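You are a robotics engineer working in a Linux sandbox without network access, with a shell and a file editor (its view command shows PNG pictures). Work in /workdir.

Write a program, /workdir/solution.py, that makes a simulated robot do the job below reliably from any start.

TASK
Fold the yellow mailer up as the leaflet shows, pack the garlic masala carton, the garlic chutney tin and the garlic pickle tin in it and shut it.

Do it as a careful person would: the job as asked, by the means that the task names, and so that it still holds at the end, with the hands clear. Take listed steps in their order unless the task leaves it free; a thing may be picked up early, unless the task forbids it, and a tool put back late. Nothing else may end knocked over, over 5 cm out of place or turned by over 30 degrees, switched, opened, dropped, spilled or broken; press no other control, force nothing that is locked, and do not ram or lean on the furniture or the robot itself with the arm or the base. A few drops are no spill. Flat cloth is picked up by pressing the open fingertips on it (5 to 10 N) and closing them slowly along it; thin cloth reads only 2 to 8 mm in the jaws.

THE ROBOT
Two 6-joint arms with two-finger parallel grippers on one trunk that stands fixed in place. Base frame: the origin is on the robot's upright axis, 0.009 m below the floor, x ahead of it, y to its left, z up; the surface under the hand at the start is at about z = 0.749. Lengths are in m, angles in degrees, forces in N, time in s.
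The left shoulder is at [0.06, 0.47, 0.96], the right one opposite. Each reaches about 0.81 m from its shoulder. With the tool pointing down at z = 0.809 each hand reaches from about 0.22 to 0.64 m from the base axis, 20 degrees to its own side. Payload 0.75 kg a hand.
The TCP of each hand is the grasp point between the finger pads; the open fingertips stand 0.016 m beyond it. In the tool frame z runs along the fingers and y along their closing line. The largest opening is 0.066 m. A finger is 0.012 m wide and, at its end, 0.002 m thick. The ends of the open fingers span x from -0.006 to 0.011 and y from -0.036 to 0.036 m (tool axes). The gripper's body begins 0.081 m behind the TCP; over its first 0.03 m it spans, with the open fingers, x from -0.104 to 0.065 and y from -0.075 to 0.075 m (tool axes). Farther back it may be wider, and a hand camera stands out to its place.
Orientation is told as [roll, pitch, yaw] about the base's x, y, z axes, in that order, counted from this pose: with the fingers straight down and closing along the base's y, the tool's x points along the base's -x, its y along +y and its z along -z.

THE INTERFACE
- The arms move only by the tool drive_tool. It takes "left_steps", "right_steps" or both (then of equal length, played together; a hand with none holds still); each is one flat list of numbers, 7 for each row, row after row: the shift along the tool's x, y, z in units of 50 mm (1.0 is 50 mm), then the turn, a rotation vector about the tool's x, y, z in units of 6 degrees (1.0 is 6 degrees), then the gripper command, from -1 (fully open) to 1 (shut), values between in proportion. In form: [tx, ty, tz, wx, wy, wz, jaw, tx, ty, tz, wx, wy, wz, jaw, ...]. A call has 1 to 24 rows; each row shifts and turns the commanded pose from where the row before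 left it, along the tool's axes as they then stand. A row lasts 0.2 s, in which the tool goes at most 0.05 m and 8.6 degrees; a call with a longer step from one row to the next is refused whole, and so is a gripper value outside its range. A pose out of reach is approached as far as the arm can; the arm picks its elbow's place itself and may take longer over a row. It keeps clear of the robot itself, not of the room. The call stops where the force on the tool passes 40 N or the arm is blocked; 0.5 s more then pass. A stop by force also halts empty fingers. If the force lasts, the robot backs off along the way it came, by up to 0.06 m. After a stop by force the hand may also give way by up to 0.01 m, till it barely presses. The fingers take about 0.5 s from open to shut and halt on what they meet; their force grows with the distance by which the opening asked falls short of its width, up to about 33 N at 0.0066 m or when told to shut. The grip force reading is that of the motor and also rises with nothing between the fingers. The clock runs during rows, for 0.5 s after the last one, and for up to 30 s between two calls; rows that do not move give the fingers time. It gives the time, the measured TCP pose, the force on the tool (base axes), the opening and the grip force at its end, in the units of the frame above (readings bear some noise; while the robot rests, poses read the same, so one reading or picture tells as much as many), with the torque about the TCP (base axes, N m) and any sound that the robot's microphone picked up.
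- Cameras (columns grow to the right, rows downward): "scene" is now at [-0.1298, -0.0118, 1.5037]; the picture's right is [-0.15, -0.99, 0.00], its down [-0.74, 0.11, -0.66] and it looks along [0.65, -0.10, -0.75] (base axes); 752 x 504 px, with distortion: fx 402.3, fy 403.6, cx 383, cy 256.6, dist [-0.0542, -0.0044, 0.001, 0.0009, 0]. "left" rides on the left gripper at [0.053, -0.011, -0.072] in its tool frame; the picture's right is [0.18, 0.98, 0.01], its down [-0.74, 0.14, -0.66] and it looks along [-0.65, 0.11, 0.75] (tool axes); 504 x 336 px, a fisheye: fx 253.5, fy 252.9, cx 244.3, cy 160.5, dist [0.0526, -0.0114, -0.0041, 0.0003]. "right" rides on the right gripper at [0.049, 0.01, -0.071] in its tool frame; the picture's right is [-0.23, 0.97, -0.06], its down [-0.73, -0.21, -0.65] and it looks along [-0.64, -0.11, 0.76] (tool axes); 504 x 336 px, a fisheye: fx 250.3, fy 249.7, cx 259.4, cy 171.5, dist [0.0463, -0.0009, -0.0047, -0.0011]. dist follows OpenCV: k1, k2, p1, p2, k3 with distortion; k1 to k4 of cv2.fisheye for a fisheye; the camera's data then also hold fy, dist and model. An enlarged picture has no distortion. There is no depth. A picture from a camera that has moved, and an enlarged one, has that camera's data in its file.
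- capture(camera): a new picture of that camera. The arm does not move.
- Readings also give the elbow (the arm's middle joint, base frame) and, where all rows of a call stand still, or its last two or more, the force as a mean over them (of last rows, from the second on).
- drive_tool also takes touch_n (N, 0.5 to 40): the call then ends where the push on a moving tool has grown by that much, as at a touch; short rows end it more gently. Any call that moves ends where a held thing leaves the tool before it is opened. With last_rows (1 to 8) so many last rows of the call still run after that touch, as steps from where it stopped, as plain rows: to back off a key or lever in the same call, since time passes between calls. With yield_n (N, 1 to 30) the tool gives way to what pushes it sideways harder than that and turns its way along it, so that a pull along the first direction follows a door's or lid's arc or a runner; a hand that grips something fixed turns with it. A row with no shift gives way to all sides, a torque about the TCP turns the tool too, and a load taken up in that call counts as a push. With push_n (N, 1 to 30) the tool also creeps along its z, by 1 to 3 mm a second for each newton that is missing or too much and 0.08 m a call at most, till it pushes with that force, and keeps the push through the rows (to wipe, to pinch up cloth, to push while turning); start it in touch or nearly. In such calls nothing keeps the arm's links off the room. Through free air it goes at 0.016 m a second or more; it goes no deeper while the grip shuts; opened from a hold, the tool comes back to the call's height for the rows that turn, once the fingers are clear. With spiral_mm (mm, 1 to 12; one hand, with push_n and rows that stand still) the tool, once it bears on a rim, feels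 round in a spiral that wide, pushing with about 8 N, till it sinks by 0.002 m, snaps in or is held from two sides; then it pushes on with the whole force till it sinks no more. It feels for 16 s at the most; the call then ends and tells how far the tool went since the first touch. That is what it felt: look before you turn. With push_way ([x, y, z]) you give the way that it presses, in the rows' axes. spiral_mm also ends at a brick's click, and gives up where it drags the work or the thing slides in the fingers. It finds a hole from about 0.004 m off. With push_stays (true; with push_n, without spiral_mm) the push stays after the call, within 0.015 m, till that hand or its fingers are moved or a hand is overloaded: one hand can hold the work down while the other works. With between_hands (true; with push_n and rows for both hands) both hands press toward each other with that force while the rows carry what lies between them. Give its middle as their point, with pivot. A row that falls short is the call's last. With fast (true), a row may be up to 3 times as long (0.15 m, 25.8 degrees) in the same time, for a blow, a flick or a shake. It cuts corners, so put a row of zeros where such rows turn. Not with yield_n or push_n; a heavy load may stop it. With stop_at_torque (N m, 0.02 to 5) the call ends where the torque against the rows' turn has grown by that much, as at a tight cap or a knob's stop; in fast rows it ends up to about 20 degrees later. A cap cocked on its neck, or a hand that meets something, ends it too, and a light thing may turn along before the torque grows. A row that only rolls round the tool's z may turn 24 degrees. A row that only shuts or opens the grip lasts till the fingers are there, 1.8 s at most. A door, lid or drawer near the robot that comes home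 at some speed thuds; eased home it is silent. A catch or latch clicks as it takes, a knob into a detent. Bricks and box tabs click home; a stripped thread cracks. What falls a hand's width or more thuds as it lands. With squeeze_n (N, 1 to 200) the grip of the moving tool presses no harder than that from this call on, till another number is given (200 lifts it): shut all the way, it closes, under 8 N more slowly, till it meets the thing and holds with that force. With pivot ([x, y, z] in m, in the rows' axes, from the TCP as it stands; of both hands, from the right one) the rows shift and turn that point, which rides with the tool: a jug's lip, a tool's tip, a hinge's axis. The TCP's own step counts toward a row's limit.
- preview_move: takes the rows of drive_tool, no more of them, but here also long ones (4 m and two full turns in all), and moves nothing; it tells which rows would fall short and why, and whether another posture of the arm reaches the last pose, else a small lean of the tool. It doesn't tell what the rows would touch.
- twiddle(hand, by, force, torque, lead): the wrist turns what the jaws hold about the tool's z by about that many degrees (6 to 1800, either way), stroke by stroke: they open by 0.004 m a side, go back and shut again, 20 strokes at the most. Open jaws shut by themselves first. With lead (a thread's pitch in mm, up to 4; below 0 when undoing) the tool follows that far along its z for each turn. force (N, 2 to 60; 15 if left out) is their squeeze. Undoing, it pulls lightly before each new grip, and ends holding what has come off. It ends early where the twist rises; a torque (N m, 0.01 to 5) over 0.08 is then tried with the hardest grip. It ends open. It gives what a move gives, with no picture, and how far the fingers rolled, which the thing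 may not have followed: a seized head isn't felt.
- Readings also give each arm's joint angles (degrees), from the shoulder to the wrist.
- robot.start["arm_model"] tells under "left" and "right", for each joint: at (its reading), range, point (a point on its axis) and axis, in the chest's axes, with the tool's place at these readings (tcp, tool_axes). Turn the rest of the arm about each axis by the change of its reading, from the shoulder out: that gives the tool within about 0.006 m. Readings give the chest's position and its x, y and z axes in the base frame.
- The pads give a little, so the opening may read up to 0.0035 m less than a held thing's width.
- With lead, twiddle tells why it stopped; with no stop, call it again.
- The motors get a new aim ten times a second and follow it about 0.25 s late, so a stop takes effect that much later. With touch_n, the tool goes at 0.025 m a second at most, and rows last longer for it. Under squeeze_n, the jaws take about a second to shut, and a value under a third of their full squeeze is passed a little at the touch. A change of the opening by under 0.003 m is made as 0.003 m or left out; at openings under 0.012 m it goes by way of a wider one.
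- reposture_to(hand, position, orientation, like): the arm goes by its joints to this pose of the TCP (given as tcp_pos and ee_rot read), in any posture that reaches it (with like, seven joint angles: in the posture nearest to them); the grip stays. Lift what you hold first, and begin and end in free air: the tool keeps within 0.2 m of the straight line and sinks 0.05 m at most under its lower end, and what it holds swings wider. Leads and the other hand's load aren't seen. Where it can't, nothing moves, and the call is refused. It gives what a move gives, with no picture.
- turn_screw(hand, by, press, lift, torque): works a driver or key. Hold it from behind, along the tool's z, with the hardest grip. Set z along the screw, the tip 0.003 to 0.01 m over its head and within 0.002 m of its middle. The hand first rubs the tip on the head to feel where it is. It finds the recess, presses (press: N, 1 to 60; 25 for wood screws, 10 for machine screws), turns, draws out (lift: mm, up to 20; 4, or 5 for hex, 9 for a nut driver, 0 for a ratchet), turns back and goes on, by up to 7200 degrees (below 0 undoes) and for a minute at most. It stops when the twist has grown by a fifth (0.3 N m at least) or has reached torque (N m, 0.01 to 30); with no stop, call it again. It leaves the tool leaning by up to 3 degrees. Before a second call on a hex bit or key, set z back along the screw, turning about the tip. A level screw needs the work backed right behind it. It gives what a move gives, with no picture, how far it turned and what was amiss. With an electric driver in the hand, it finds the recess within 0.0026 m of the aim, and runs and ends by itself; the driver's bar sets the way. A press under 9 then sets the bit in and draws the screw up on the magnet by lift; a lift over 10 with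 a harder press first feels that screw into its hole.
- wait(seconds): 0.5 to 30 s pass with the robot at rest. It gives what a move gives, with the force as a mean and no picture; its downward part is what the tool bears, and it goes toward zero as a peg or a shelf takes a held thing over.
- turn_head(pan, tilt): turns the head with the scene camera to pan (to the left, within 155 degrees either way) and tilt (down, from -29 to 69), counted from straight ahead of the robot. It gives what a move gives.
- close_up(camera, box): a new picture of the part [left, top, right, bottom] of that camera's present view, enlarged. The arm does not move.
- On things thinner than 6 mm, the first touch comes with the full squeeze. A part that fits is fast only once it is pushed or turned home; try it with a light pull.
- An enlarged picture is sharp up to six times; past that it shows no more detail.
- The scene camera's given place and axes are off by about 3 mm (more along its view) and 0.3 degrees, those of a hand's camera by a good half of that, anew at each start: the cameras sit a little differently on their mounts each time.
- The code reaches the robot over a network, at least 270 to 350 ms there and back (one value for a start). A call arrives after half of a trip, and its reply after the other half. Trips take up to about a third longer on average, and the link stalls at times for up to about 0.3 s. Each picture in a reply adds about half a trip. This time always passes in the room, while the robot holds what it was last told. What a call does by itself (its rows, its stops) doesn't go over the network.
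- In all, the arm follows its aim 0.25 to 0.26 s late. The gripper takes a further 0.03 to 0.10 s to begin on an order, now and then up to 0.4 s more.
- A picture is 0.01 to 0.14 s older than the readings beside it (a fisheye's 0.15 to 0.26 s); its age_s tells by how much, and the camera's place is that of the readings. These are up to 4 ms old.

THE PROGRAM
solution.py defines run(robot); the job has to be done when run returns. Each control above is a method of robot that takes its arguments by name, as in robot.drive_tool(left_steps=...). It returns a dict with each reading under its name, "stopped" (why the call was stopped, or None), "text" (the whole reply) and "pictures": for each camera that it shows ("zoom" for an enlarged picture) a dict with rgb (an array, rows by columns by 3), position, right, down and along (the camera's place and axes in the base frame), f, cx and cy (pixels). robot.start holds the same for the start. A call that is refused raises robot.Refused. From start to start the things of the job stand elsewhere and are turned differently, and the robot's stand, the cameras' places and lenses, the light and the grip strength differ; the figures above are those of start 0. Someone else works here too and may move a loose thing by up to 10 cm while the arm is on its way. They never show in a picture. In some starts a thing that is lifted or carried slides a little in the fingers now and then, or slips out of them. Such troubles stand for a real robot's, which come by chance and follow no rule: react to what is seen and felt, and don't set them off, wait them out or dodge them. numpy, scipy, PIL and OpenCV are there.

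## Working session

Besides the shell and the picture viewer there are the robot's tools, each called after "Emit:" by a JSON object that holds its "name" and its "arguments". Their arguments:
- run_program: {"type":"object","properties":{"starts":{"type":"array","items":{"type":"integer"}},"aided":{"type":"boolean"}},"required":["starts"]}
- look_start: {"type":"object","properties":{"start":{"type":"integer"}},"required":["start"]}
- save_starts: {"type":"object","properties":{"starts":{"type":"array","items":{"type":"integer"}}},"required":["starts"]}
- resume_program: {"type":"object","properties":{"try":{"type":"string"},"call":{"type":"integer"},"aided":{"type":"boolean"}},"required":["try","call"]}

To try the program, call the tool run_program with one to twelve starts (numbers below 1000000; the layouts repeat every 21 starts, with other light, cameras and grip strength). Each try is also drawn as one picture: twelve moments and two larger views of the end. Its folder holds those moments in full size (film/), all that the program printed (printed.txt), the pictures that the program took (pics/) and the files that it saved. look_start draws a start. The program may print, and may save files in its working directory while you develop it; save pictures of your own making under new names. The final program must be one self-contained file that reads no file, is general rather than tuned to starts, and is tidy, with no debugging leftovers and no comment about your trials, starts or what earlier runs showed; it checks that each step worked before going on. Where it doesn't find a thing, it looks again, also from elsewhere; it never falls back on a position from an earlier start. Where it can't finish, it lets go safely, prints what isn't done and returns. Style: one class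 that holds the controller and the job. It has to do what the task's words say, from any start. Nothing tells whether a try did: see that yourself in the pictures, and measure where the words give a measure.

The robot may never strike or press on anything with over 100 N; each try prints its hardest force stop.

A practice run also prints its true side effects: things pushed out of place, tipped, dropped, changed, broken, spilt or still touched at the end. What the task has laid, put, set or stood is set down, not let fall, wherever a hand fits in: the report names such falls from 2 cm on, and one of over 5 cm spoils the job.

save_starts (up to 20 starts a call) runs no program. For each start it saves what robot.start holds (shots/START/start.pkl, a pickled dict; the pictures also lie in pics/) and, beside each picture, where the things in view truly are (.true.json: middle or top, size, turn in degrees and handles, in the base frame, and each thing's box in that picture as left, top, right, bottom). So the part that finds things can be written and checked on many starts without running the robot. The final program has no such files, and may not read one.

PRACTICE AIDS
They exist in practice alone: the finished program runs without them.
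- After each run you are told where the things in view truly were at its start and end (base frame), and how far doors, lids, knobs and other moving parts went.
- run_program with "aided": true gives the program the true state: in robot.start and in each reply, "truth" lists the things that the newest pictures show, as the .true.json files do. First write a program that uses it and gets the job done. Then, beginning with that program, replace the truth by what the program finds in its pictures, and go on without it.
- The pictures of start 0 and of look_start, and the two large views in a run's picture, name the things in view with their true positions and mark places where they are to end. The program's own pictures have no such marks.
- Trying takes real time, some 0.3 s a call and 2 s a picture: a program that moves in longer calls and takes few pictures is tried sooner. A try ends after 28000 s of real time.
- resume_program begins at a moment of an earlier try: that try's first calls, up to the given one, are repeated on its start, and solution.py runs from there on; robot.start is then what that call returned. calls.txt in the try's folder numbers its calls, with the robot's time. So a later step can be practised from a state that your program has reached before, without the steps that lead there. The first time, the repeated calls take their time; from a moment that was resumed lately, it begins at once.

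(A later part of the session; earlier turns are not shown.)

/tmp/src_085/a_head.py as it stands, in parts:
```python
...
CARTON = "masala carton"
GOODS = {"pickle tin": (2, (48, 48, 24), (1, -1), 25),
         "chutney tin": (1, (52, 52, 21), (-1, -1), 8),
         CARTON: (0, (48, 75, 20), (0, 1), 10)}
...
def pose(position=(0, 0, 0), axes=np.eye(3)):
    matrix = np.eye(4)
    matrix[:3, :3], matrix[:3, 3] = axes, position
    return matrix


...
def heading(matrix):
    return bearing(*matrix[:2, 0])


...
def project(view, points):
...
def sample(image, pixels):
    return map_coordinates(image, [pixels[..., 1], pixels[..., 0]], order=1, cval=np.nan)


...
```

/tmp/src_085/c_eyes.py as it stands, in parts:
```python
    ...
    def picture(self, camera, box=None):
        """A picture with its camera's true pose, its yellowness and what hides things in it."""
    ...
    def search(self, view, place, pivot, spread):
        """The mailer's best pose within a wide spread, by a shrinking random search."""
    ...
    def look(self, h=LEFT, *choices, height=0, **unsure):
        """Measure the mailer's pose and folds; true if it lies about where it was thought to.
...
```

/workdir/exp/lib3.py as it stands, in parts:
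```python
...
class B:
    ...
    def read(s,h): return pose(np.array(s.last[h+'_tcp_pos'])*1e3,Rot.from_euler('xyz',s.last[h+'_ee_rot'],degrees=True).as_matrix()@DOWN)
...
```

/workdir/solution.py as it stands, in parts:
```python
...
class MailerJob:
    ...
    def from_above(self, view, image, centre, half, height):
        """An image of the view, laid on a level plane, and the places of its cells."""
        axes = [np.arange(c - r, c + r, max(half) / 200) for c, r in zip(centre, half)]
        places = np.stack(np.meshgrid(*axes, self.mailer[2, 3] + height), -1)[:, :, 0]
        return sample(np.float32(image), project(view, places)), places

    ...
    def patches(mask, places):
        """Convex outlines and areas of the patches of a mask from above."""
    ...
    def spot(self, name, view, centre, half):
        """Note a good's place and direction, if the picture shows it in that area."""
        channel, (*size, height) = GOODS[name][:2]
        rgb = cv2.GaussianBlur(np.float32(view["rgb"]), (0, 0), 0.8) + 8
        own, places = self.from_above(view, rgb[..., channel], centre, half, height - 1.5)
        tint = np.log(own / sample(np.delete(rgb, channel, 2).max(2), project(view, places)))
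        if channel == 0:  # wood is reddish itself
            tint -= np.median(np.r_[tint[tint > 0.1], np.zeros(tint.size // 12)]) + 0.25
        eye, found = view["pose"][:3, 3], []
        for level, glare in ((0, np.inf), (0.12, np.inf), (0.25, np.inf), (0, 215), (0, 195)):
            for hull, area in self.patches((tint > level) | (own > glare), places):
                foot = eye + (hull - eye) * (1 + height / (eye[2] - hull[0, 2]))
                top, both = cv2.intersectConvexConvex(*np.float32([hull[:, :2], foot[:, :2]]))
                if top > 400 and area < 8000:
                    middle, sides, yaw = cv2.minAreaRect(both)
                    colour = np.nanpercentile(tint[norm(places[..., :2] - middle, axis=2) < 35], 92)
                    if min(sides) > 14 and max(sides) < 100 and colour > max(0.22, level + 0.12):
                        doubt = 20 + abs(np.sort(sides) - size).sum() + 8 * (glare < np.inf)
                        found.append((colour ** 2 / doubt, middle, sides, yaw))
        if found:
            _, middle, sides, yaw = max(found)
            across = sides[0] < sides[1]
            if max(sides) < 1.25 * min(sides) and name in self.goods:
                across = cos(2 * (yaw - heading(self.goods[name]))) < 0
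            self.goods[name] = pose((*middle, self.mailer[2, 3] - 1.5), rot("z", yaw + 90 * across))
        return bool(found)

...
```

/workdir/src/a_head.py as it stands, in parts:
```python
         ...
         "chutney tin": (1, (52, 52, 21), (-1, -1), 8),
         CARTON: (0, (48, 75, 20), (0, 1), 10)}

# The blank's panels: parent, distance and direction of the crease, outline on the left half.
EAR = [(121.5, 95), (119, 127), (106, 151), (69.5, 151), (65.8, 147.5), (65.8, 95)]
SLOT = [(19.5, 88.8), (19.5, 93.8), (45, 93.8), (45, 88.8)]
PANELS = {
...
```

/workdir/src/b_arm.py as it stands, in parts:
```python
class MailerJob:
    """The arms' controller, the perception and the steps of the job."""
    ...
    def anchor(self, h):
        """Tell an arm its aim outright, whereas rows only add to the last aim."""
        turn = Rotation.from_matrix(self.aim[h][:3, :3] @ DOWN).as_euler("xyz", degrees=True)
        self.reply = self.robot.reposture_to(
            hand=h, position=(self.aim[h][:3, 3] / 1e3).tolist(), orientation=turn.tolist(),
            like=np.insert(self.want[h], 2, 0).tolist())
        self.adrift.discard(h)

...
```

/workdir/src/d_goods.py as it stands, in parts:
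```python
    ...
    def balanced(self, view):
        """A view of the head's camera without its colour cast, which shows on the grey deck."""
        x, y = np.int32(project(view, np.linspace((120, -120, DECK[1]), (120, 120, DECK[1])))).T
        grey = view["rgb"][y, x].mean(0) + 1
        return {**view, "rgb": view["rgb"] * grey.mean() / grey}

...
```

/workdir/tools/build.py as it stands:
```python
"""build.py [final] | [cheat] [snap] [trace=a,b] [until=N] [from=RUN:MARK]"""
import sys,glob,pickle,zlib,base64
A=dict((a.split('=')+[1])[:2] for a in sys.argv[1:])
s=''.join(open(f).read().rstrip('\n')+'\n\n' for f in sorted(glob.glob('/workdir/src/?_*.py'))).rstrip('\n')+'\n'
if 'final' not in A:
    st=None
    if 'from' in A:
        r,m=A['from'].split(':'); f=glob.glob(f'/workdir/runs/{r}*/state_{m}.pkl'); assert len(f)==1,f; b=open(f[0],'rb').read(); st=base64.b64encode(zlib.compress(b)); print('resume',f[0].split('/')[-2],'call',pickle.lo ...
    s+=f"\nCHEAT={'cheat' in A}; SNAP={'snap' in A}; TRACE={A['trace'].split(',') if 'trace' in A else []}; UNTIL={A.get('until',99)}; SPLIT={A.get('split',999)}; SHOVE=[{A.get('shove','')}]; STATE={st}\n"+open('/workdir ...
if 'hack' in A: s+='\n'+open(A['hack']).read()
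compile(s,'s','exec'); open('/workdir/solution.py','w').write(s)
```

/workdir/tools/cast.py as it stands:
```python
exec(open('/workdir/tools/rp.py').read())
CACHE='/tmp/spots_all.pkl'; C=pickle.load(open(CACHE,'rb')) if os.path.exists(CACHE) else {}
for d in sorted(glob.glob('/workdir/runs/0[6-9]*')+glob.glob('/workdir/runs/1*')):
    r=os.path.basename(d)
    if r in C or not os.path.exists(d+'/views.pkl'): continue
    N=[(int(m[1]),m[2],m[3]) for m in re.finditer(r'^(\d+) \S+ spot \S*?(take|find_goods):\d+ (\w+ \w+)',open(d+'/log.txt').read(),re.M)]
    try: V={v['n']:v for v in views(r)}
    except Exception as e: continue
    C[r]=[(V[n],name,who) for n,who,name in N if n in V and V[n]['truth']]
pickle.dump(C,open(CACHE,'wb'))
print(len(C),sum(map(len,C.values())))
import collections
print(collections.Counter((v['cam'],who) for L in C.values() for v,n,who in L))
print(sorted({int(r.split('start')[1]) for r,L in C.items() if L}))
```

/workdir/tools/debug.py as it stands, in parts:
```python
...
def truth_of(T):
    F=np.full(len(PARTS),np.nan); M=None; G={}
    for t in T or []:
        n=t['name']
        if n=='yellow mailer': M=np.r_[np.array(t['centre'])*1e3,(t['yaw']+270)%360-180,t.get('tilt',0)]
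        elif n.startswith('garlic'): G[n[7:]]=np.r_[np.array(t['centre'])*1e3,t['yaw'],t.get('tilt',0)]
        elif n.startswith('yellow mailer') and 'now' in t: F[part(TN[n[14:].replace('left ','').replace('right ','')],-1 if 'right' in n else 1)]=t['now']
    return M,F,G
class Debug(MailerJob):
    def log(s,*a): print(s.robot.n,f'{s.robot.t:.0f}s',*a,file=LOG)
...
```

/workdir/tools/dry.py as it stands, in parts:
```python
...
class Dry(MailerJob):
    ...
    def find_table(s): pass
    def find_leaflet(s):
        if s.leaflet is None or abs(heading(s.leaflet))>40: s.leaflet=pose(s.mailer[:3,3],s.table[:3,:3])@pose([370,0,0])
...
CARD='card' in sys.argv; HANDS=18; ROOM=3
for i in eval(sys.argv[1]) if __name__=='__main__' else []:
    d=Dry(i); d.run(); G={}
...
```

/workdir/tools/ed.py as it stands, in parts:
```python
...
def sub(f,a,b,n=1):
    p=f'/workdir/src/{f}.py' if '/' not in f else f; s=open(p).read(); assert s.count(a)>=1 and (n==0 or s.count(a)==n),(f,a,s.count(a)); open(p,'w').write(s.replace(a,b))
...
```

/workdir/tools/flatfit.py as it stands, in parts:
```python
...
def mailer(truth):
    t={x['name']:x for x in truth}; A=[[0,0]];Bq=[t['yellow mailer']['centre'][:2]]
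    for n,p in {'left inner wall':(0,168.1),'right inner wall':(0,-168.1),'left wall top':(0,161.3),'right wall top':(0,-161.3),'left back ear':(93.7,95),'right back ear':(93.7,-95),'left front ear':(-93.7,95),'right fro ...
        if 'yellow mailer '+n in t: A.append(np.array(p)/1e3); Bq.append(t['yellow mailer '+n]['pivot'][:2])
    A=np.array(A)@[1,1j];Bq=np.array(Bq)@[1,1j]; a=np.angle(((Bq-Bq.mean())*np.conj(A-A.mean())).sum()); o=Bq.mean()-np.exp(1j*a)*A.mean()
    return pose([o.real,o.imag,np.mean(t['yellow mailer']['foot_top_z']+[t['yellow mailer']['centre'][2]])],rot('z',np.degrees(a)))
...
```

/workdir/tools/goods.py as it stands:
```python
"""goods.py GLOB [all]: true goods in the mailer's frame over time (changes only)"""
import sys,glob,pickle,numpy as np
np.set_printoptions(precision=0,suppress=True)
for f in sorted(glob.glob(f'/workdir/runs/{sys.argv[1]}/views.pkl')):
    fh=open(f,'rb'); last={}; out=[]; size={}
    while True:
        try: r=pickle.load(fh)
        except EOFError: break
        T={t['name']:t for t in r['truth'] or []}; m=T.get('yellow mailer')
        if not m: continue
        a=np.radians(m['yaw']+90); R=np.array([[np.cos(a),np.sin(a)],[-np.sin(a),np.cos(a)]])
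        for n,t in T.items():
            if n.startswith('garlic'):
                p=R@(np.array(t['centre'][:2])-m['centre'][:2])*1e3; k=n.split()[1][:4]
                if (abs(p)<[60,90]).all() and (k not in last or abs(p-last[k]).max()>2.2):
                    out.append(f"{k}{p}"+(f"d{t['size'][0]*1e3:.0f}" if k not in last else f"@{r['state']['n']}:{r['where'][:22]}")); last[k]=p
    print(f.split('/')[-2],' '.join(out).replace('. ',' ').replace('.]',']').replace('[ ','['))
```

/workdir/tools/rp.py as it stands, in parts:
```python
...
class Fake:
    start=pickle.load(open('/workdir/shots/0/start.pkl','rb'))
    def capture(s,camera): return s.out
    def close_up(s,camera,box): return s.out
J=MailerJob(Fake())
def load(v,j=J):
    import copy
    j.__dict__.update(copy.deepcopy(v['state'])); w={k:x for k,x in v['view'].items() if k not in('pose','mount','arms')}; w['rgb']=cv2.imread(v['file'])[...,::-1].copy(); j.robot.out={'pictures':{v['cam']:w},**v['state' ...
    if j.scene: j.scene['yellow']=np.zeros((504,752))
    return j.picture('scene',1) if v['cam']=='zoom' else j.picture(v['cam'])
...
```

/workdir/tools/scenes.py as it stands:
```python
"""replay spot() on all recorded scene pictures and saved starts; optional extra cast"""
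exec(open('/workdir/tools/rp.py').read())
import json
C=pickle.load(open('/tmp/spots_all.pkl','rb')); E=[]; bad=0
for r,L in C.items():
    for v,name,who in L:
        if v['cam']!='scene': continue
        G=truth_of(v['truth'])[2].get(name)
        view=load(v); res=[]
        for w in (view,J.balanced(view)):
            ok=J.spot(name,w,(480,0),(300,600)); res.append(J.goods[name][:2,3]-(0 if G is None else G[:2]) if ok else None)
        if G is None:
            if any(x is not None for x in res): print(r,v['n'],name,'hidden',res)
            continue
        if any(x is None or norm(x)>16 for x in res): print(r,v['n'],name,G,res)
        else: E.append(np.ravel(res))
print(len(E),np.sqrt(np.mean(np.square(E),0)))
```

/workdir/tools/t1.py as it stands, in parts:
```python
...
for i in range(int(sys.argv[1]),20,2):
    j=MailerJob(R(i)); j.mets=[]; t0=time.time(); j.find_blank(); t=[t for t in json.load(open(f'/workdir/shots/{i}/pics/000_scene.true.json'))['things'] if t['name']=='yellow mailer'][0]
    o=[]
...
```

View /workdir/v/a.png

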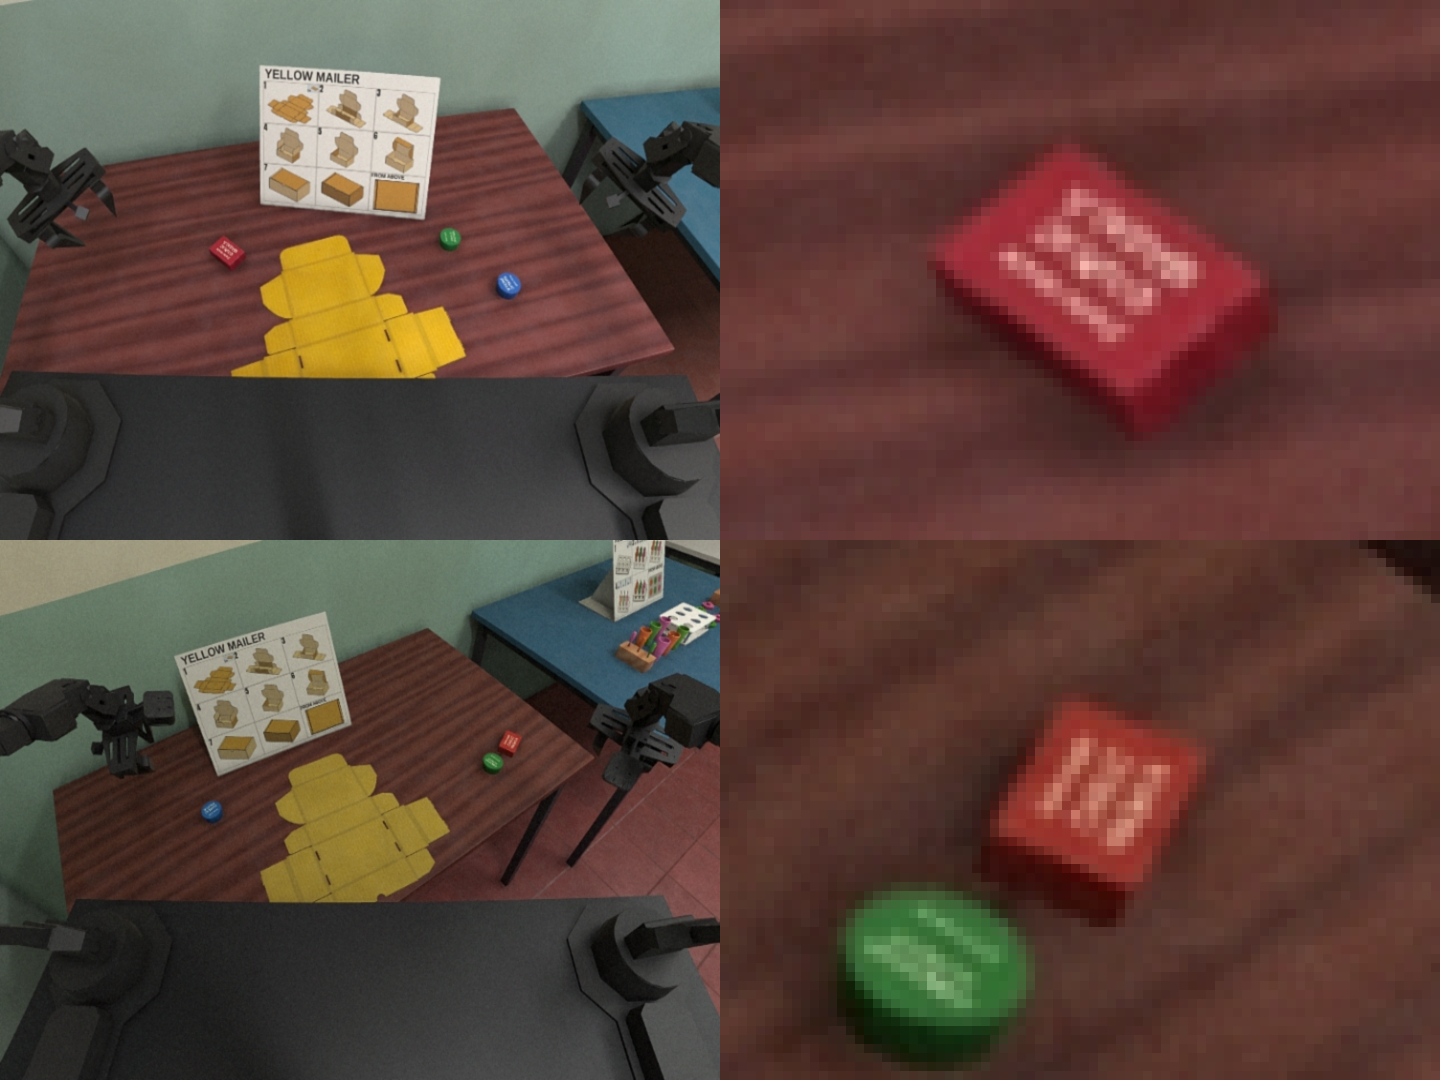

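Emit:
{"name": "save_starts", "arguments": {"starts": [1050,1051,1052,1053,1054,1055,1056,1057,1058,1059,1060,1061,1062,1063,1064,1065,1066,1067,1068,1069]}}

```text
shots/1050: start.pkl, pics/000_scene.true.json, pics/000_right.true.json, pics/000_left.true.json
shots/1051: start.pkl, pics/000_scene.true.json, pics/000_right.true.json, pics/000_left.true.json
shots/1052: start.pkl, pics/000_scene.true.json, pics/000_right.true.json, pics/000_left.true.json
shots/1053: start.pkl, pics/000_scene.true.json, pics/000_right.true.json, pics/000_left.true.json
shots/1054: start.pkl, pics/000_scene.true.json, pics/000_right.true.json, pics/000_left.true.json
shots/1055: start.pkl, pics/000_scene.true.json, pics/000_right.true.json, pics/000_left.true.json
shots/1056: start.pkl, pics/000_scene.true.json, pics/000_right.true.json, pics/000_left.true.json
shots/1057: start.pkl, pics/000_scene.true.json, pics/000_right.true.json, pics/000_left.true.json
shots/1058: start.pkl, pics/000_scene.true.json, pics/000_right.true.json, pics/000_left.true.json
shots/1059: start.pkl, pics/000_scene.true.json, pics/000_right.true.json, pics/000_left.true.json
shots/1060: start.pkl, pics/000_scene.true.json, pics/000_right.true.json, pics/000_left.true.json
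shots/1061: start.pkl, pics/000_scene.true.json, pics/000_right.true.json, pics/000_left.true.json
shots/1062: start.pkl, pics/000_scene.true.json, pics/000_right.true.json, pics/000_left.true.json
shots/1063: start.pkl, pics/000_scene.true.json, pics/000_right.true.json, pics/000_left.true.json
shots/1064: start.pkl, pics/000_scene.true.json, pics/000_right.true.json, pics/000_left.true.json
shots/1065: start.pkl, pics/000_scene.true.json, pics/000_right.true.json, pics/000_left.true.json
shots/1066: start.pkl, pics/000_scene.true.json, pics/000_right.true.json, pics/000_left.true.json
shots/1067: start.pkl, pics/000_scene.true.json, pics/000_right.true.json, pics/000_left.true.json
shots/1068: start.pkl, pics/000_scene.true.json, pics/000_right.true.json, pics/000_left.true.json
shots/1069: start.pkl, pics/000_scene.true.json, pics/000_right.true.json, pics/000_left.true.json
```

Emit:
{"name": "save_starts", "arguments": {"starts": [1071,1072,1073,1074,1075,1076,1077,1078,1079,1080,1081,1082,1083,1084,1085,1086,1087,1088,1089,1090]}}

```text
shots/1071: start.pkl, pics/000_scene.true.json, pics/000_right.true.json, pics/000_left.true.json
shots/1072: start.pkl, pics/000_scene.true.json, pics/000_right.true.json, pics/000_left.true.json
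shots/1073: start.pkl, pics/000_scene.true.json, pics/000_right.true.json, pics/000_left.true.json
shots/1074: start.pkl, pics/000_scene.true.json, pics/000_right.true.json, pics/000_left.true.json
shots/1075: start.pkl, pics/000_scene.true.json, pics/000_right.true.json, pics/000_left.true.json
shots/1076: start.pkl, pics/000_scene.true.json, pics/000_right.true.json, pics/000_left.true.json
shots/1077: start.pkl, pics/000_scene.true.json, pics/000_right.true.json, pics/000_left.true.json
shots/1078: start.pkl, pics/000_scene.true.json, pics/000_right.true.json, pics/000_left.true.json
shots/1079: start.pkl, pics/000_scene.true.json, pics/000_right.true.json, pics/000_left.true.json
shots/1080: start.pkl, pics/000_scene.true.json, pics/000_right.true.json, pics/000_left.true.json
shots/1081: start.pkl, pics/000_scene.true.json, pics/000_right.true.json, pics/000_left.true.json
shots/1082: start.pkl, pics/000_scene.true.json, pics/000_right.true.json, pics/000_left.true.json
shots/1083: start.pkl, pics/000_scene.true.json, pics/000_right.true.json, pics/000_left.true.json
shots/1084: start.pkl, pics/000_scene.true.json, pics/000_right.true.json, pics/000_left.true.json
shots/1085: start.pkl, pics/000_scene.true.json, pics/000_right.true.json, pics/000_left.true.json
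shots/1086: start.pkl, pics/000_scene.true.json, pics/000_right.true.json, pics/000_left.true.json
shots/1087: start.pkl, pics/000_scene.true.json, pics/000_right.true.json, pics/000_left.true.json
shots/1088: start.pkl, pics/000_scene.true.json, pics/000_right.true.json, pics/000_left.true.json
shots/1089: start.pkl, pics/000_scene.true.json, pics/000_right.true.json, pics/000_left.true.json
shots/1090: start.pkl, pics/000_scene.true.json, pics/000_right.true.json, pics/000_left.true.json
```

```bash
cd /workdir && export OMP_NUM_THREADS=1 && cat > /tmp/cand.py <<'E'
exec(open('/workdir/tools/rp.py').read())
import json
np.set_printoptions(precision=2)
C=pickle.load(open('/tmp/spots_all.pkl','rb'))
def cases():
    for r,L in C.items():
        seen={}
        for v,name,who in L:
            k=(v['cam']=='scene',name); seen[k]=seen.get(k,0)+1
            G=truth_of(v['truth'])[2].get(name)
            if G is None: continue
            if v['cam']=='scene': yield f"{r}:{v['n']}",'scene',name,(lambda:J.balanced(load(v))),G,((480,0),(300,600))
            elif who=='take': yield f"{r}:{v['n']}",'hand',name,(lambda:load(v)),G,(G[:2],(140,140))
    for d in sorted(glob.glob('/workdir/shots/*')):
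        w=dict(pickle.load(open(d+'/start.pkl','rb'))['pictures']['scene']); w['pose']=pose(np.array(w['position'])*1e3,np.c_[w['right'],w['down'],w['along']])
        M,F,G=truth_of(json.load(open(d+'/pics/000_scene.true.json'))['things'])
        def get(): J.mailer=pose(M[:3]); return J.balanced(w)
        for name in G: yield d[9:],'scene',name,get,G[name],((480,0),(300,600))
def cands(self,name,view,centre,half,mode):
    channel, (*size, height) = GOODS[name][:2]
    rgb = cv2.GaussianBlur(np.float32(view["rgb"]), (0, 0), 0.8) + 8
    own, places = self.from_above(view, rgb[..., channel], centre, half, height - 1.5)
    other=rgb[...,1] if (mode and channel==0) else np.delete(rgb, channel, 2).max(2)
    tint = np.log(own / sample(other, project(view, places)))
    if channel == 0: tint -= np.median(np.r_[tint[tint > 0.1], np.zeros(tint.size // 12)]) + (0.25,0.25,0.19)[mode]
    eye, found = view["pose"][:3, 3], []
    for level, glare in ((0, np.inf), (0.12, np.inf), (0.25, np.inf), (0, 215), (0, 195)):
        for hull, area in self.patches((tint > level) | (own > glare), places):
            foot = eye + (hull - eye) * (1 + height / (eye[2] - hull[0, 2]))
            top, both = cv2.intersectConvexConvex(*np.float32([hull[:, :2], foot[:, :2]]))
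            if top > 400 and area < 8000:
                middle, sides, yaw = cv2.minAreaRect(both)
                colour = np.nanpercentile(tint[norm(places[..., :2] - middle, axis=2) < 35], 92)
                if min(sides) > 14 and max(sides) < 100 and colour > level + 0.12*(level>0):
                    doubt = 20 + abs(np.sort(sides) - size).sum() + 8 * (glare < np.inf)
                    found.append((colour ** 2 / doubt, middle, colour,yaw+90*(sides[0]<sides[1])))
    return found
if __name__=='__main__':
    rows=[]
    for i,(tag,cam,name,get,G,area) in enumerate(cases()):
        if i%2!=int(sys.argv[1]): continue
        view=get()
        for mode in ((0,1,2) if name==CARTON else (0,)):
            f=cands(J,name,view,*area,mode); near=[x for x in f if norm(x[1]-G[:2])<40]; far=[x for x in f if norm(x[1]-G[:2])>=60]
            b=max(near) if near else None
            rows.append((tag,cam,name,mode,b[2] if b else 0,max([x[2] for x in far],default=0),norm(b[1]-G[:2]) if b else 99,abs((b[3]-G[3]+90)%180-90) if b else 99,G))
    pickle.dump(rows,open(f'/tmp/rows{sys.argv[1]}.pkl','wb'))
E
cat > /tmp/cand2.py <<'E'
import pickle,numpy as np
rows=sum((pickle.load(open(f'/tmp/rows{i}.pkl','rb')) for i in (0,1)),[])
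for key in sorted({x[1:4] for x in rows}):
    R=[x for x in rows if x[1:4]==key]; print(key,len(R),'err rms %.1f yaw %.1f'%tuple(np.sqrt(np.mean([np.square(x[6:8]) for x in R if x[6]<99],0))))
    print('   weakest',[(x[0].replace('_start',' '),round(float(x[4]),2)) for x in sorted([x for x in R if x[4]>0],key=lambda x:x[4])[:7]],'none',sum(x[4]==0 for x in R))
    print('   false  ',[(x[0].replace('_start',' '),round(float(x[5]),2),round(float(x[4]),2)) for x in sorted(R,key=lambda x:-x[5])[:6]])
E
time (python /tmp/cand.py 0 & python /tmp/cand.py 1; wait); python /tmp/cand2.py
```

```text
('hand', 'chutney tin', 0) 120 err rms 7.0 yaw 55.7
   weakest [('075 68:81', 0.31), ('075 68:435', 0.32), ('075 68:71', 0.33), ('075 64:83', 0.34), ('075 64:431', 0.35), ('085 87:78', 0.35), ('083 81:436', 0.36)] none 0
   false   [('085 89:475', 0.15, 0.65), ('083 76:80', 0.14, 0.41), ('085 89:458', 0.14, 0.64), ('069 47:72', 0.11, 0.4), ('085 89:72', 0.08, 0.55), ('085 85:439', 0.07, 0.49)]
('hand', 'masala carton', 0) 117 err rms 5.8 yaw 0.5
   weakest [('060 23:87', 0.41), ('085 84:81', 0.49), ('085 90:78', 0.5), ('085 90:91', 0.52), ('060 23:89', 0.53), ('060 27:80', 0.53), ('060 23:81', 0.53)] none 0
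   false   [('061 32:81', 0.08, 0.73), ('060 21:450', 0.0, 0.78), ('060 22:480', 0.0, 0.81), ('060 23:87', 0.0, 0.41), ('060 23:91', 0.0, 0.68), ('060 23:97', 0.0, 0.59)]
('hand', 'masala carton', 1) 117 err rms 5.8 yaw 0.5
   weakest [('060 23:87', 0.41), ('085 84:81', 0.49), ('085 90:78', 0.5), ('085 90:91', 0.52), ('060 23:89', 0.53), ('060 27:80', 0.53), ('060 23:81', 0.53)] none 0
   false   [('061 32:81', 0.08, 0.73), ('060 21:450', 0.0, 0.78), ('060 22:480', 0.0, 0.82), ('060 23:87', 0.0, 0.41), ('060 23:91', 0.0, 0.68), ('060 23:97', 0.0, 0.59)]
('hand', 'masala carton', 2) 117 err rms 5.9 yaw 0.6
   weakest [('060 23:87', 0.47), ('085 84:81', 0.55), ('060 23:81', 0.56), ('085 90:78', 0.56), ('085 90:91', 0.58), ('060 27:80', 0.59), ('060 23:89', 0.6)] none 0
   false   [('061 32:81', 0.13, 0.79), ('060 21:450', 0.0, 0.84), ('060 22:480', 0.0, 0.88), ('060 23:87', 0.0, 0.47), ('060 23:91', 0.0, 0.74), ('060 23:97', 0.0, 0.66)]
('hand', 'pickle tin', 0) 111 err rms 6.6 yaw 50.8
   weakest [('061 35:484', 0.33), ('061 35:486', 0.33), ('061 35:482', 0.34), ('061 35:75', 0.34), ('060 27:430', 0.37), ('085 90:464', 0.37), ('061 44:421', 0.38)] none 0
   false   [('085 87:467', 0.11, 0.73), ('083 75:431', 0.1, 0.63), ('083 75:67', 0.08, 0.66), ('083 75:69', 0.08, 0.66), ('060 31:419', 0.06, 0.61), ('075 66:438', 0.06, 0.56)]
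('scene', 'chutney tin', 0) 349 err rms 8.5 yaw 50.4
   weakest [('083 71:62', 0.33), ('083 77:62', 0.33), ('083 71:430', 0.33), ('061 35:64', 0.34), ('shots/1085', 0.35), ('shots/1043', 0.35), ('060 31:455', 0.35)] none 6
   false   [('060 29:499', 0.17, 0.7), ('061 26:64', 0.16, 0.63), ('060 29:64', 0.15, 0.63), ('060 29:480', 0.15, 0.61), ('061 26:88', 0.15, 0.63), ('061 26:447', 0.15, 0.57)]
('scene', 'masala carton', 0) 347 err rms 7.0 yaw 8.3
   weakest [('083 80:62', 0.21), ('083 80:501', 0.21), ('083 80:104', 0.21), ('shots/1090', 0.23), ('shots/1008', 0.23), ('shots/5', 0.26), ('061 33:64', 0.27)] none 1
   false   [('shots/1057', 0.07, 0.74), ('069 49:62', 0.04, 0.47), ('069 49:89', 0.04, 0.46), ('069 49:556', 0.03, 0.77), ('069 49:537', 0.03, 0.46), ('060 21:64', 0.0, 0.54)]
('scene', 'masala carton', 1) 347 err rms 7.0 yaw 8.3
   weakest [('shots/1090', 0.23), ('shots/5', 0.26), ('061 33:64', 0.27), ('shots/1008', 0.28), ('083 75:62', 0.29), ('061 33:627', 0.29), ('060 29:83', 0.3)] none 1
   false   [('shots/1057', 0.07, 0.74), ('069 49:62', 0.04, 0.72), ('069 49:89', 0.04, 0.65), ('069 49:556', 0.03, 0.79), ('069 49:537', 0.03, 0.65), ('060 21:64', 0.0, 0.54)]
('scene', 'masala carton', 2) 347 err rms 6.7 yaw 4.3
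   weakest [('shots/1090', 0.29), ('060 29:500', 0.3), ('060 29:97', 0.3), ('060 29:110', 0.31), ('shots/5', 0.32), ('061 33:64', 0.33), ('shots/1008', 0.33)] none 1
   false   [('069 49:62', 0.1, 0.78), ('069 49:89', 0.1, 0.71), ('069 49:556', 0.09, 0.84), ('069 49:537', 0.09, 0.71), ('shots/1045', 0.07, 0.69), ('shots/1042', 0.07, 0.62)]
('scene', 'pickle tin', 0) 337 err rms 6.2 yaw 52.5
   weakest [('068 38:448', 0.25), ('shots/5', 0.26), ('068 38:64', 0.29), ('068 38:429', 0.29), ('061 35:502', 0.29), ('060 31:435', 0.29), ('068 42:433', 0.29)] none 0
   false   [('075 70:413', 0.03, 0.44), ('068 37:437', 0.02, 0.48), ('083 81:62', 0.02, 0.52), ('083 81:432', 0.02, 0.43), ('shots/4', 0.02, 0.4), ('shots/1018', 0.02, 0.51)]
real	1m7.604s
user	2m9.186s
sys	0m3.701s
```

```bash
cd /workdir && export OMP_NUM_THREADS=1 && python - <<'E'
exec(open('tools/ed.py').read())
sub('a_head','''         CARTON: (0, (48, 75, 20), (0, 1), 10)}
''','''         CARTON: (0, (48, 75, 20), (0, 1), 10)}

# For each colour channel: those that it has to outshine on a good, and the least log ratio.
TINTS = (([1], 0.18), ([0, 2], 0.22), ([0, 1], 0.16))
''')
sub('d_goods','''        rgb = cv2.GaussianBlur(np.float32(view["rgb"]), (0, 0), 0.8) + 8
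''','''        rivals, least = TINTS[channel]
        rgb = cv2.GaussianBlur(np.float32(view["rgb"]), (0, 0), 0.8) + 8
''')
sub('d_goods','np.delete(rgb, channel, 2).max(2)','rgb[..., rivals].max(2)')
sub('d_goods','np.zeros(tint.size // 12)]) + 0.25','np.zeros(tint.size // 12)]) + 0.19')
sub('d_goods','''                    if min(sides) > 14 and max(sides) < 100 and colour > max(0.22, level + 0.12):''','''                    if min(sides) > 14 and max(sides) < 100 and colour > max(least, level + 0.12):''')
E
(python tools/scenes.py | cut -c1-150 | grep -v "chutney tin \[ \?3" ) & python tools/spots.py '08*' 14 | tail -8; wait; ls tools; grep -n "def survey" -A22 src/e_fold.py
```

```text
053_start11 84 chutney tin False [37.2 96.  -0. ]
184 [5.  8.3 0.3]
061_start35 64 chutney tin [ 212. -271.  740.  117.    0.] [array([23.9, -2.5]), array([21.7, -1.8])]
083_start77 62 chutney tin [ 212. -271.  740.  117.    0.] [None, array([ 1.7, 23.4])]
083_start81 432 pickle tin [ 355.  -23.  753. -132.    0.] [array([16.9,  0.1]), array([16.9,  0.1])]
083_start81 472 masala carton [ 328.   42.  751. -179.    0.] [array([16.7,  0.2]), array([16.7,  0.2])]
085_start98 62 chutney tin [ 212. -271.  740.  117.    0.] [None, array([11.7, -0.9])]
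716 [5.4 4.2 5.3 4.2]
build.py
cal1.py
calfit.py
cast.py
debug.py
dry.py
dryall.sh
drystate.py
ed.py
flatfit.py
fric.py
geo.py
geo2.py
goods.py
kin.py
last.sh
layouts.pkl
lg.sh
met.py
mk.py
mk3.py
mont.py
park.py
rect.py
rp.py
scans.py
scenes.py
sides.py
spots.py
t1.py
t2.py
tab.py
tr.py
180:    def survey(self):
181-        """Find the mailer, the table and the leaflet, and calibrate both arms on the blank."""
182-        self.home(LEFT, RIGHT)
183-        self.find_blank()
184-        self.find_table()
185-        self.find_leaflet()
186-        for h in SIDE:
187-            self.calibrate(h)
188-
189-    def ear_reach(self, h):
190-        tips = frame("back_ear", {"back": 9, "back_ear": 45}) @ hand((103, 120, 0), 90, 60)
191-        q = self.solve(h, self.at(h, tips)[0], -1)
192-        return min(*(q - JOINT_RANGE[0]), *(JOINT_RANGE[1] - q))
193-
194-    def make_room(self):
195-        front, back = sorted(SIDE, key=self.ear_reach)
196-        flat, middle = self.work_place(back, 340, 20, 5, True), self.work_place(front, 340, 0, 0)
197-        beside = sorted((-155 * SIDE[back], 250 * SIDE[back]))
198-        self.find_goods(*GOODS)
199-        self.set_aside(GOODS, [
200-            (self.mailer, 270, *beside), (flat, 280, *beside), (flat, 65, -235, 235),
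201-            (self.work_place(front, 395, 70, -24), 65,
202-             *sorted((-235 * SIDE[front], 290 * SIDE[front]))),
```

```bash
cd /workdir && export OMP_NUM_THREADS=1 && cat > tools/shots.py <<'E'
"""blank, table and leaflet on the saved start pictures"""
exec(open('/workdir/tools/rp.py').read())
import json
out={}
for d in sorted(glob.glob('/workdir/shots/*'),key=lambda d:int(d.split('/')[-1])):
    s=int(d.split('/')[-1])
    if (s%21)%2!=int(sys.argv[1]): continue
    st=pickle.load(open(d+'/start.pkl','rb')); Fake.start=st; j=MailerJob(Fake()); j.robot.out=st
    j.scene=j.picture('scene'); j.zoom=lambda b:j.scene
    M,F,G=truth_of(json.load(open(d+'/pics/000_scene.true.json'))['things'])
    guess=pose([340,0,745]); j.mailer=j.search(j.scene,guess,guess[:3,3],[140,200,0,0,0,55])
    try: j.look(height=30); j.look(height=5)
    except RuntimeError as e: print(s,e); continue
    est=np.r_[j.mailer[:3,3],heading(j.mailer)]; j.find_table(); j.find_leaflet()
    e=0 if M is None else abs(est-M[:4]).max()
    out.setdefault(s%21,[]).append(f"{s}: M{np.int32(est[[0,1,3]])} e{e:.0f} t{heading(j.table):.0f} L"+('-' if j.leaflet is None else f'{j.leaflet[0,3]:.0f},{heading(j.leaflet):.0f}'))
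for k,v in out.items(): print(' | '.join(v))
E
(python tools/shots.py 0 > /tmp/o0 2>&1 & python tools/shots.py 1 > /tmp/o1 2>&1; wait); sort -n /tmp/o0 /tmp/o1 | tr -s ' '
```

```text
0: M[ 381 -122 -14] e4 t-9 L760,-19 | 1008: M[ 382 -123 -13] e3 t-7 L767,-18 | 1029: M[ 384 -123 -14] e2 t-9 L742,-18 | 1050: M[ 384 -111 -14] e13 t-9 L766,-19 | 1071: M[ 382 -123 -13] e12 t-9 L868,-41
1: M[326 -27 2] e11 t5 L679,7 | 1009: M[326 -23 1] e11 t5 L673,6 | 1030: M[324 -26 1] e5 t3 L675,6 | 1051: M[327 -27 1] e7 t5 L687,6 | 1072: M[319 -33 1] e10 t3 L678,6
2: M[248 15 5] e8 t5 L652,14 | 1010: M[241 19 4] e13 t5 L689,-42 | 1031: M[254 17 4] e5 t5 L663,13 | 1052: M[250 12 4] e5 t5 L658,13 | 1073: M[252 11 4] e5 t5 L671,14
3: M[335 28 -3] e6 t-3 L657,-16 | 1011: M[336 22 -4] e4 t-3 L656,-16 | 1032: M[331 31 -3] e10 t-3 L654,-15 | 1053: M[336 28 -3] e5 t-5 L744,-49 | 1074: M[337 26 -3] e10 t-3 L652,-16
4: M[308 141 11] e4 t9 L646,-0 | 1012: M[301 138 11] e8 t9 L640,1 | 1033: M[298 144 11] e7 t9 L635,-0 | 1054: M[300 137 11] e6 t9 L638,-0 | 1075: M[294 145 11] e9 t9 L631,0
5: M[ 317 -104 -17] e9 t-31 L682,-37 | 1013: M[ 317 -106 -17] e8 t-31 L687,-37 | 1034: M[ 316 -104 -17] e14 t-31 L690,-37 | 1055: M[ 311 -106 -17] e9 t-31 L636,-37 | 1076: M[ 311 -102 -17] e7 t-31 L668,-37
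6: M[346 80 8] e8 t13 L621,20 | 1014: M[343 81 7] e8 t11 L699,21 | 1035: M[347 79 8] e9 t13 L708,21 | 1056: M[343 85 8] e7 t13 L616,20 | 1077: M[342 87 8] e9 t11 L669,20
7: M[287 84 -2] e10 t19 L675,17 | 1015: M[285 87 -2] e7 t19 L654,16 | 1036: M[291 85 -2] e6 t19 L721,17 | 1057: M[290 87 -2] e4 t19 L679,17 | 1078: M[288 89 -2] e11 t19 L694,17
8: M[338 28 26] e7 t37 L- | 1016: M[341 28 25] e4 t37 L720,27 | 1037: M[333 27 25] e13 t37 L598,26 | 1058: M[345 29 26] e9 t37 L600,27 | 1079: M[339 31 25] e5 t37 L708,26
9: M[343 131 20] e7 t17 L621,8 | 1017: M[341 133 21] e5 t17 L643,9 | 1038: M[346 133 20] e1 t17 L643,9 | 1059: M[341 128 20] e5 t17 L643,9 | 1080: M[341 134 21] e6 t17 L638,9
10: M[285 18 5] e8 t7 L623,7 | 1018: M[287 12 5] e5 t7 L646,8 | 1039: M[282 18 5] e8 t7 L649,7 | 1060: M[281 18 5] e7 t7 L645,7 | 1081: M[284 18 5] e7 t7 L643,8
11: M[331 26 36] e9 t9 L685,-6 | 1019: M[328 16 36] e8 t9 L680,-4 | 1040: M[329 20 36] e5 t9 L676,-5 | 1061: M[327 20 36] e10 t9 L675,-4 | 1082: M[328 20 36] e13 t9 L678,-5
12: M[ 265 -103 10] e8 t5 L642,-9 | 1020: M[ 263 -105 10] e6 t5 L632,-7 | 1041: M[ 266 -109 10] e9 t5 L642,-7 | 1062: M[ 264 -107 10] e8 t5 L643,-9 | 1083: M[ 266 -111 10] e5 t5 L644,-7
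13: M[234 33 22] e5 t17 L553,16 | 1021: M[236 28 22] e9 t17 L560,17 | 1042: M[235 26 22] e7 t17 L560,16 | 1063: M[236 30 22] e6 t17 L547,16 | 1084: M[238 36 22] e11 t17 L562,16
14: M[272 26 30] e6 t3 L640,8 | 1022: M[272 21 30] e5 t3 L644,8 | 1043: M[266 27 30] e11 t3 L630,8 | 1064: M[276 29 30] e8 t3 L640,8 | 1085: M[271 25 30] e7 t3 L638,8
15: M[322 35 -12] e13 t1 L682,-2 | 1023: M[329 41 -12] e8 t1 L728,-36 | 1044: M[329 38 -12] e6 t1 L689,-1 | 1065: M[329 32 -12] e11 t1 L757,-43 | 1086: M[329 35 -12] e7 t1 L691,-2
16: M[299 77 16] e9 t13 L635,8 | 1024: M[302 74 16] e15 t13 L651,8 | 1045: M[304 67 16] e6 t13 L645,8 | 1066: M[303 67 17] e10 t15 L640,7 | 1087: M[306 71 16] e2 t15 L638,8
17: M[246 0 17] e4 t15 L609,-6 | 1025: M[252 -4 17] e7 t15 L617,-7 | 1046: M[253 -1 17] e12 t15 L634,-7 | 1067: M[256 -7 17] e7 t15 L631,-6 | 1088: M[246 -4 17] e8 t15 L627,-7
18: M[286 -29 15] e8 t13 L716,-45 | 1026: M[286 -35 14] e8 t13 L741,-49 | 1047: M[285 -35 15] e10 t13 L691,13 | 1068: M[290 -33 14] e5 t13 L731,-48 | 1089: M[286 -38 14] e8 t13 L676,13
19: M[331 -10 -4] e11 t-1 L768,-47 | 1027: M[333 -10 -4] e6 t-1 L697,-5 | 1048: M[326 -11 -4] e10 t-1 L726,-45 | 1069: M[334 -7 -4] e7 t-1 L706,-6 | 1090: M[326 -6 -4] e10 t-1 L692,-5
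```

```bash
cd /workdir && export OMP_NUM_THREADS=1 && python tools/goods.py '085_*' | cut -c1-200
```

```text
085_start84 pick[33 -33]d51 chut[-18 -37]d51 masa[3 29]d77
085_start85 pick[30 -32]d50 chut[-15 -34]d49 pick[34 -32]@453:pack:7.stow:31.look:13 masa[8 32]d71 chut[-17 -34]@560:shut_lid:6.tuck_flap:2 pick[32 -33]@560:shut_lid:6.tuck_flap:2 masa[6 35]@569:shut_
085_start86 pick[28 -32]d50 chut[-24 -27]d55 masa[2 31]d79 chut[-23 -29]@488:fold_wing:2.grab_wall:
085_start87 pick[34 -32]d50 chut[-18 -29]d54 masa[4 37]d72
085_start88 pick[34 -31]d51 chut[-23 -27]d56 masa[1 33]d73 masa[0 36]@563:shut_lid:6.tuck_flap:2
085_start89 pick[33 -36]d49 chut[-15 -32]d54 pick[36 -37]@489:pack:7.stow:31.look:13 masa[4 26]d79 chut[-15 -35]@510:pack:7.stow:31.look:13 chut[-16 -32]@538:fold_wing:1.relocate:7 pick[34 -36]@598:sh
085_start90 pick[34 -32]d46 chut[-15 -29]d53 masa[3 29]d79 masa[2 31]@611:shut_lid:6.tuck_flap:2 chut[-18 -30]@611:shut_lid:6.tuck_flap:2
085_start91 pick[32 -34]d47 chut[-17 -28]d54 masa[8 31]d72 masa[7 33]@564:shut_lid:6.tuck_flap:2 chut[-21 -27]@571:shut_lid:15.lid_is_shu pick[30 -33]@571:shut_lid:15.lid_is_shu
085_start97 
085_start98 pick[34 -34]d48 chut[-13 -34]d52 pick[37 -34]@472:pack:7.stow:31.look:13 masa[3 34]d81 chut[-16 -34]@582:shut_lid:6.tuck_flap:2 pick[34 -35]@582:shut_lid:6.tuck_flap:2
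```

```bash
cd /workdir && export OMP_NUM_THREADS=1 && python tools/build.py final && wc -l solution.py && awk 'length>100' solution.py | wc -l && grep -n "truth\|open(\|pickle\.\|print(" solution.py; python -m pyflakes solution.py 2>&1 | head -3; python -c "import solution" && tail -75 solution.py && cp -r src /tmp/src_086
```

```text
1552 solution.py
0
1538:                print(f"Trouble with {name}: {trouble}.")
1544:            print(f"Not done: {', '.join(step[0] for step in todo)}.")
1548:            print(f"The hands are not clear: {trouble}.")
python3.13: No module named pyflakes
        if x < -64 or z > 58:
            self.tuck_flap()
        else:
            self.go(RIGHT, self.pressing(40, push=0))
        self.move({RIGHT: [self.pressing(84, push=4), self.pressing(90, push=6),
                           self.pressing(91, push=12)]}, step=3, firm=True)
        self.expect(RIGHT, **LID_SHAPES[0])
        self.wait(30)
        self.leave(RIGHT)
        self.wait(15)
        if not self.lid_is_shut():
            raise RuntimeError("the lid does not stay shut")

    def steps(self):
        second, first = sorted(SIDE, key=self.ear_reach)
        return [("setting the goods aside", self.make_room),
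                ("raising the back wall", self.raise_wall, first, "back"),
                ("raising the front wall", self.raise_wall, second, "front"),
                *((f"folding the {h} ears in", self.fold_ears, h) for h in (second, first)),
                *(step for h in (first, second)
                  for step in ((f"raising the {h} outer wall", self.crease_side, h),
                               (f"rolling the {h} inner wall in", self.roll_side, h))),
                *((f"packing the {name}", self.pack, name) for name in GOODS),
                *((f"folding the {h} wing", self.fold_wing, h) for h in SIDE),
                ("folding the tuck flap", self.fold_flap),
                ("shutting the lid", self.shut_lid)]

    def let_go(self):
        """Set down what is carried, open the hands and take them clear, the busy one first."""
        self.on_wall = None
        for h in (self.busy, OTHER[self.busy]):
            if norm(self.joints(h)[:3] - HOME) > 5:
                if abs(self.joints(h) - self.want[h]).max() > 10:
                    self.restart(h)
                if self.gap[h] == 0 and self.width(h) > 35:
                    drop = (self.mailer - self.tips(h))[2, 3] + 9
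                    self.move({h: self.by(h, (0, 0, drop))}, step=5, firm=True, touch_n=18)
                self.move({h: self.by(h, gap=min(OPEN, self.width(h) + 16))}, still=3, firm=True)
                self.move({h: self.by(h, (0, 0, 10), 45)}, step=8, firm=True)
                self.leave(h)
                self.home(h)

    def take_stock(self):
        """Measure the folds anew that have been bent since the last look."""
        ranges = np.sort([self.folds, self.seen_folds], 0).T.clip(0, 92).astype(int) + [-4, 8]
        bent = {h: {name: ranges[part(name, side)] for name in PANELS
                    if np.ptp(ranges[part(name, side)]) > 16} for h, side in SIDE.items()}
        h = max(SIDE, key=lambda h: len(bent[h]))
        others = {name: span for name, span in bent[h].items() if name not in SIDE_SHAPES[0]}
        self.look(h, *[SIDE_SHAPES] * (len(others) < len(bent[h])), **others)

    def run(self):
        """Do the steps in their order; one that fails is begun anew with the hands clear."""
        todo, troubles = [("the whole job", self.survey)], 0
        while todo and troubles < 5:
            name, step, *arguments = todo[0]
            try:
                step(*arguments)
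                todo = self.steps() if step == self.survey else todo[1:]
            except (RuntimeError, self.robot.Refused) as trouble:
                print(f"Trouble with {name}: {trouble}.")
                troubles += 1
                with suppress(RuntimeError, self.robot.Refused):
                    self.let_go()
                    self.take_stock()
        if todo:
            print(f"Not done: {', '.join(step[0] for step in todo)}.")
        try:
            self.let_go()
        except (RuntimeError, self.robot.Refused) as trouble:
            print(f"The hands are not clear: {trouble}.")


def run(robot):
    MailerJob(robot).run()
```

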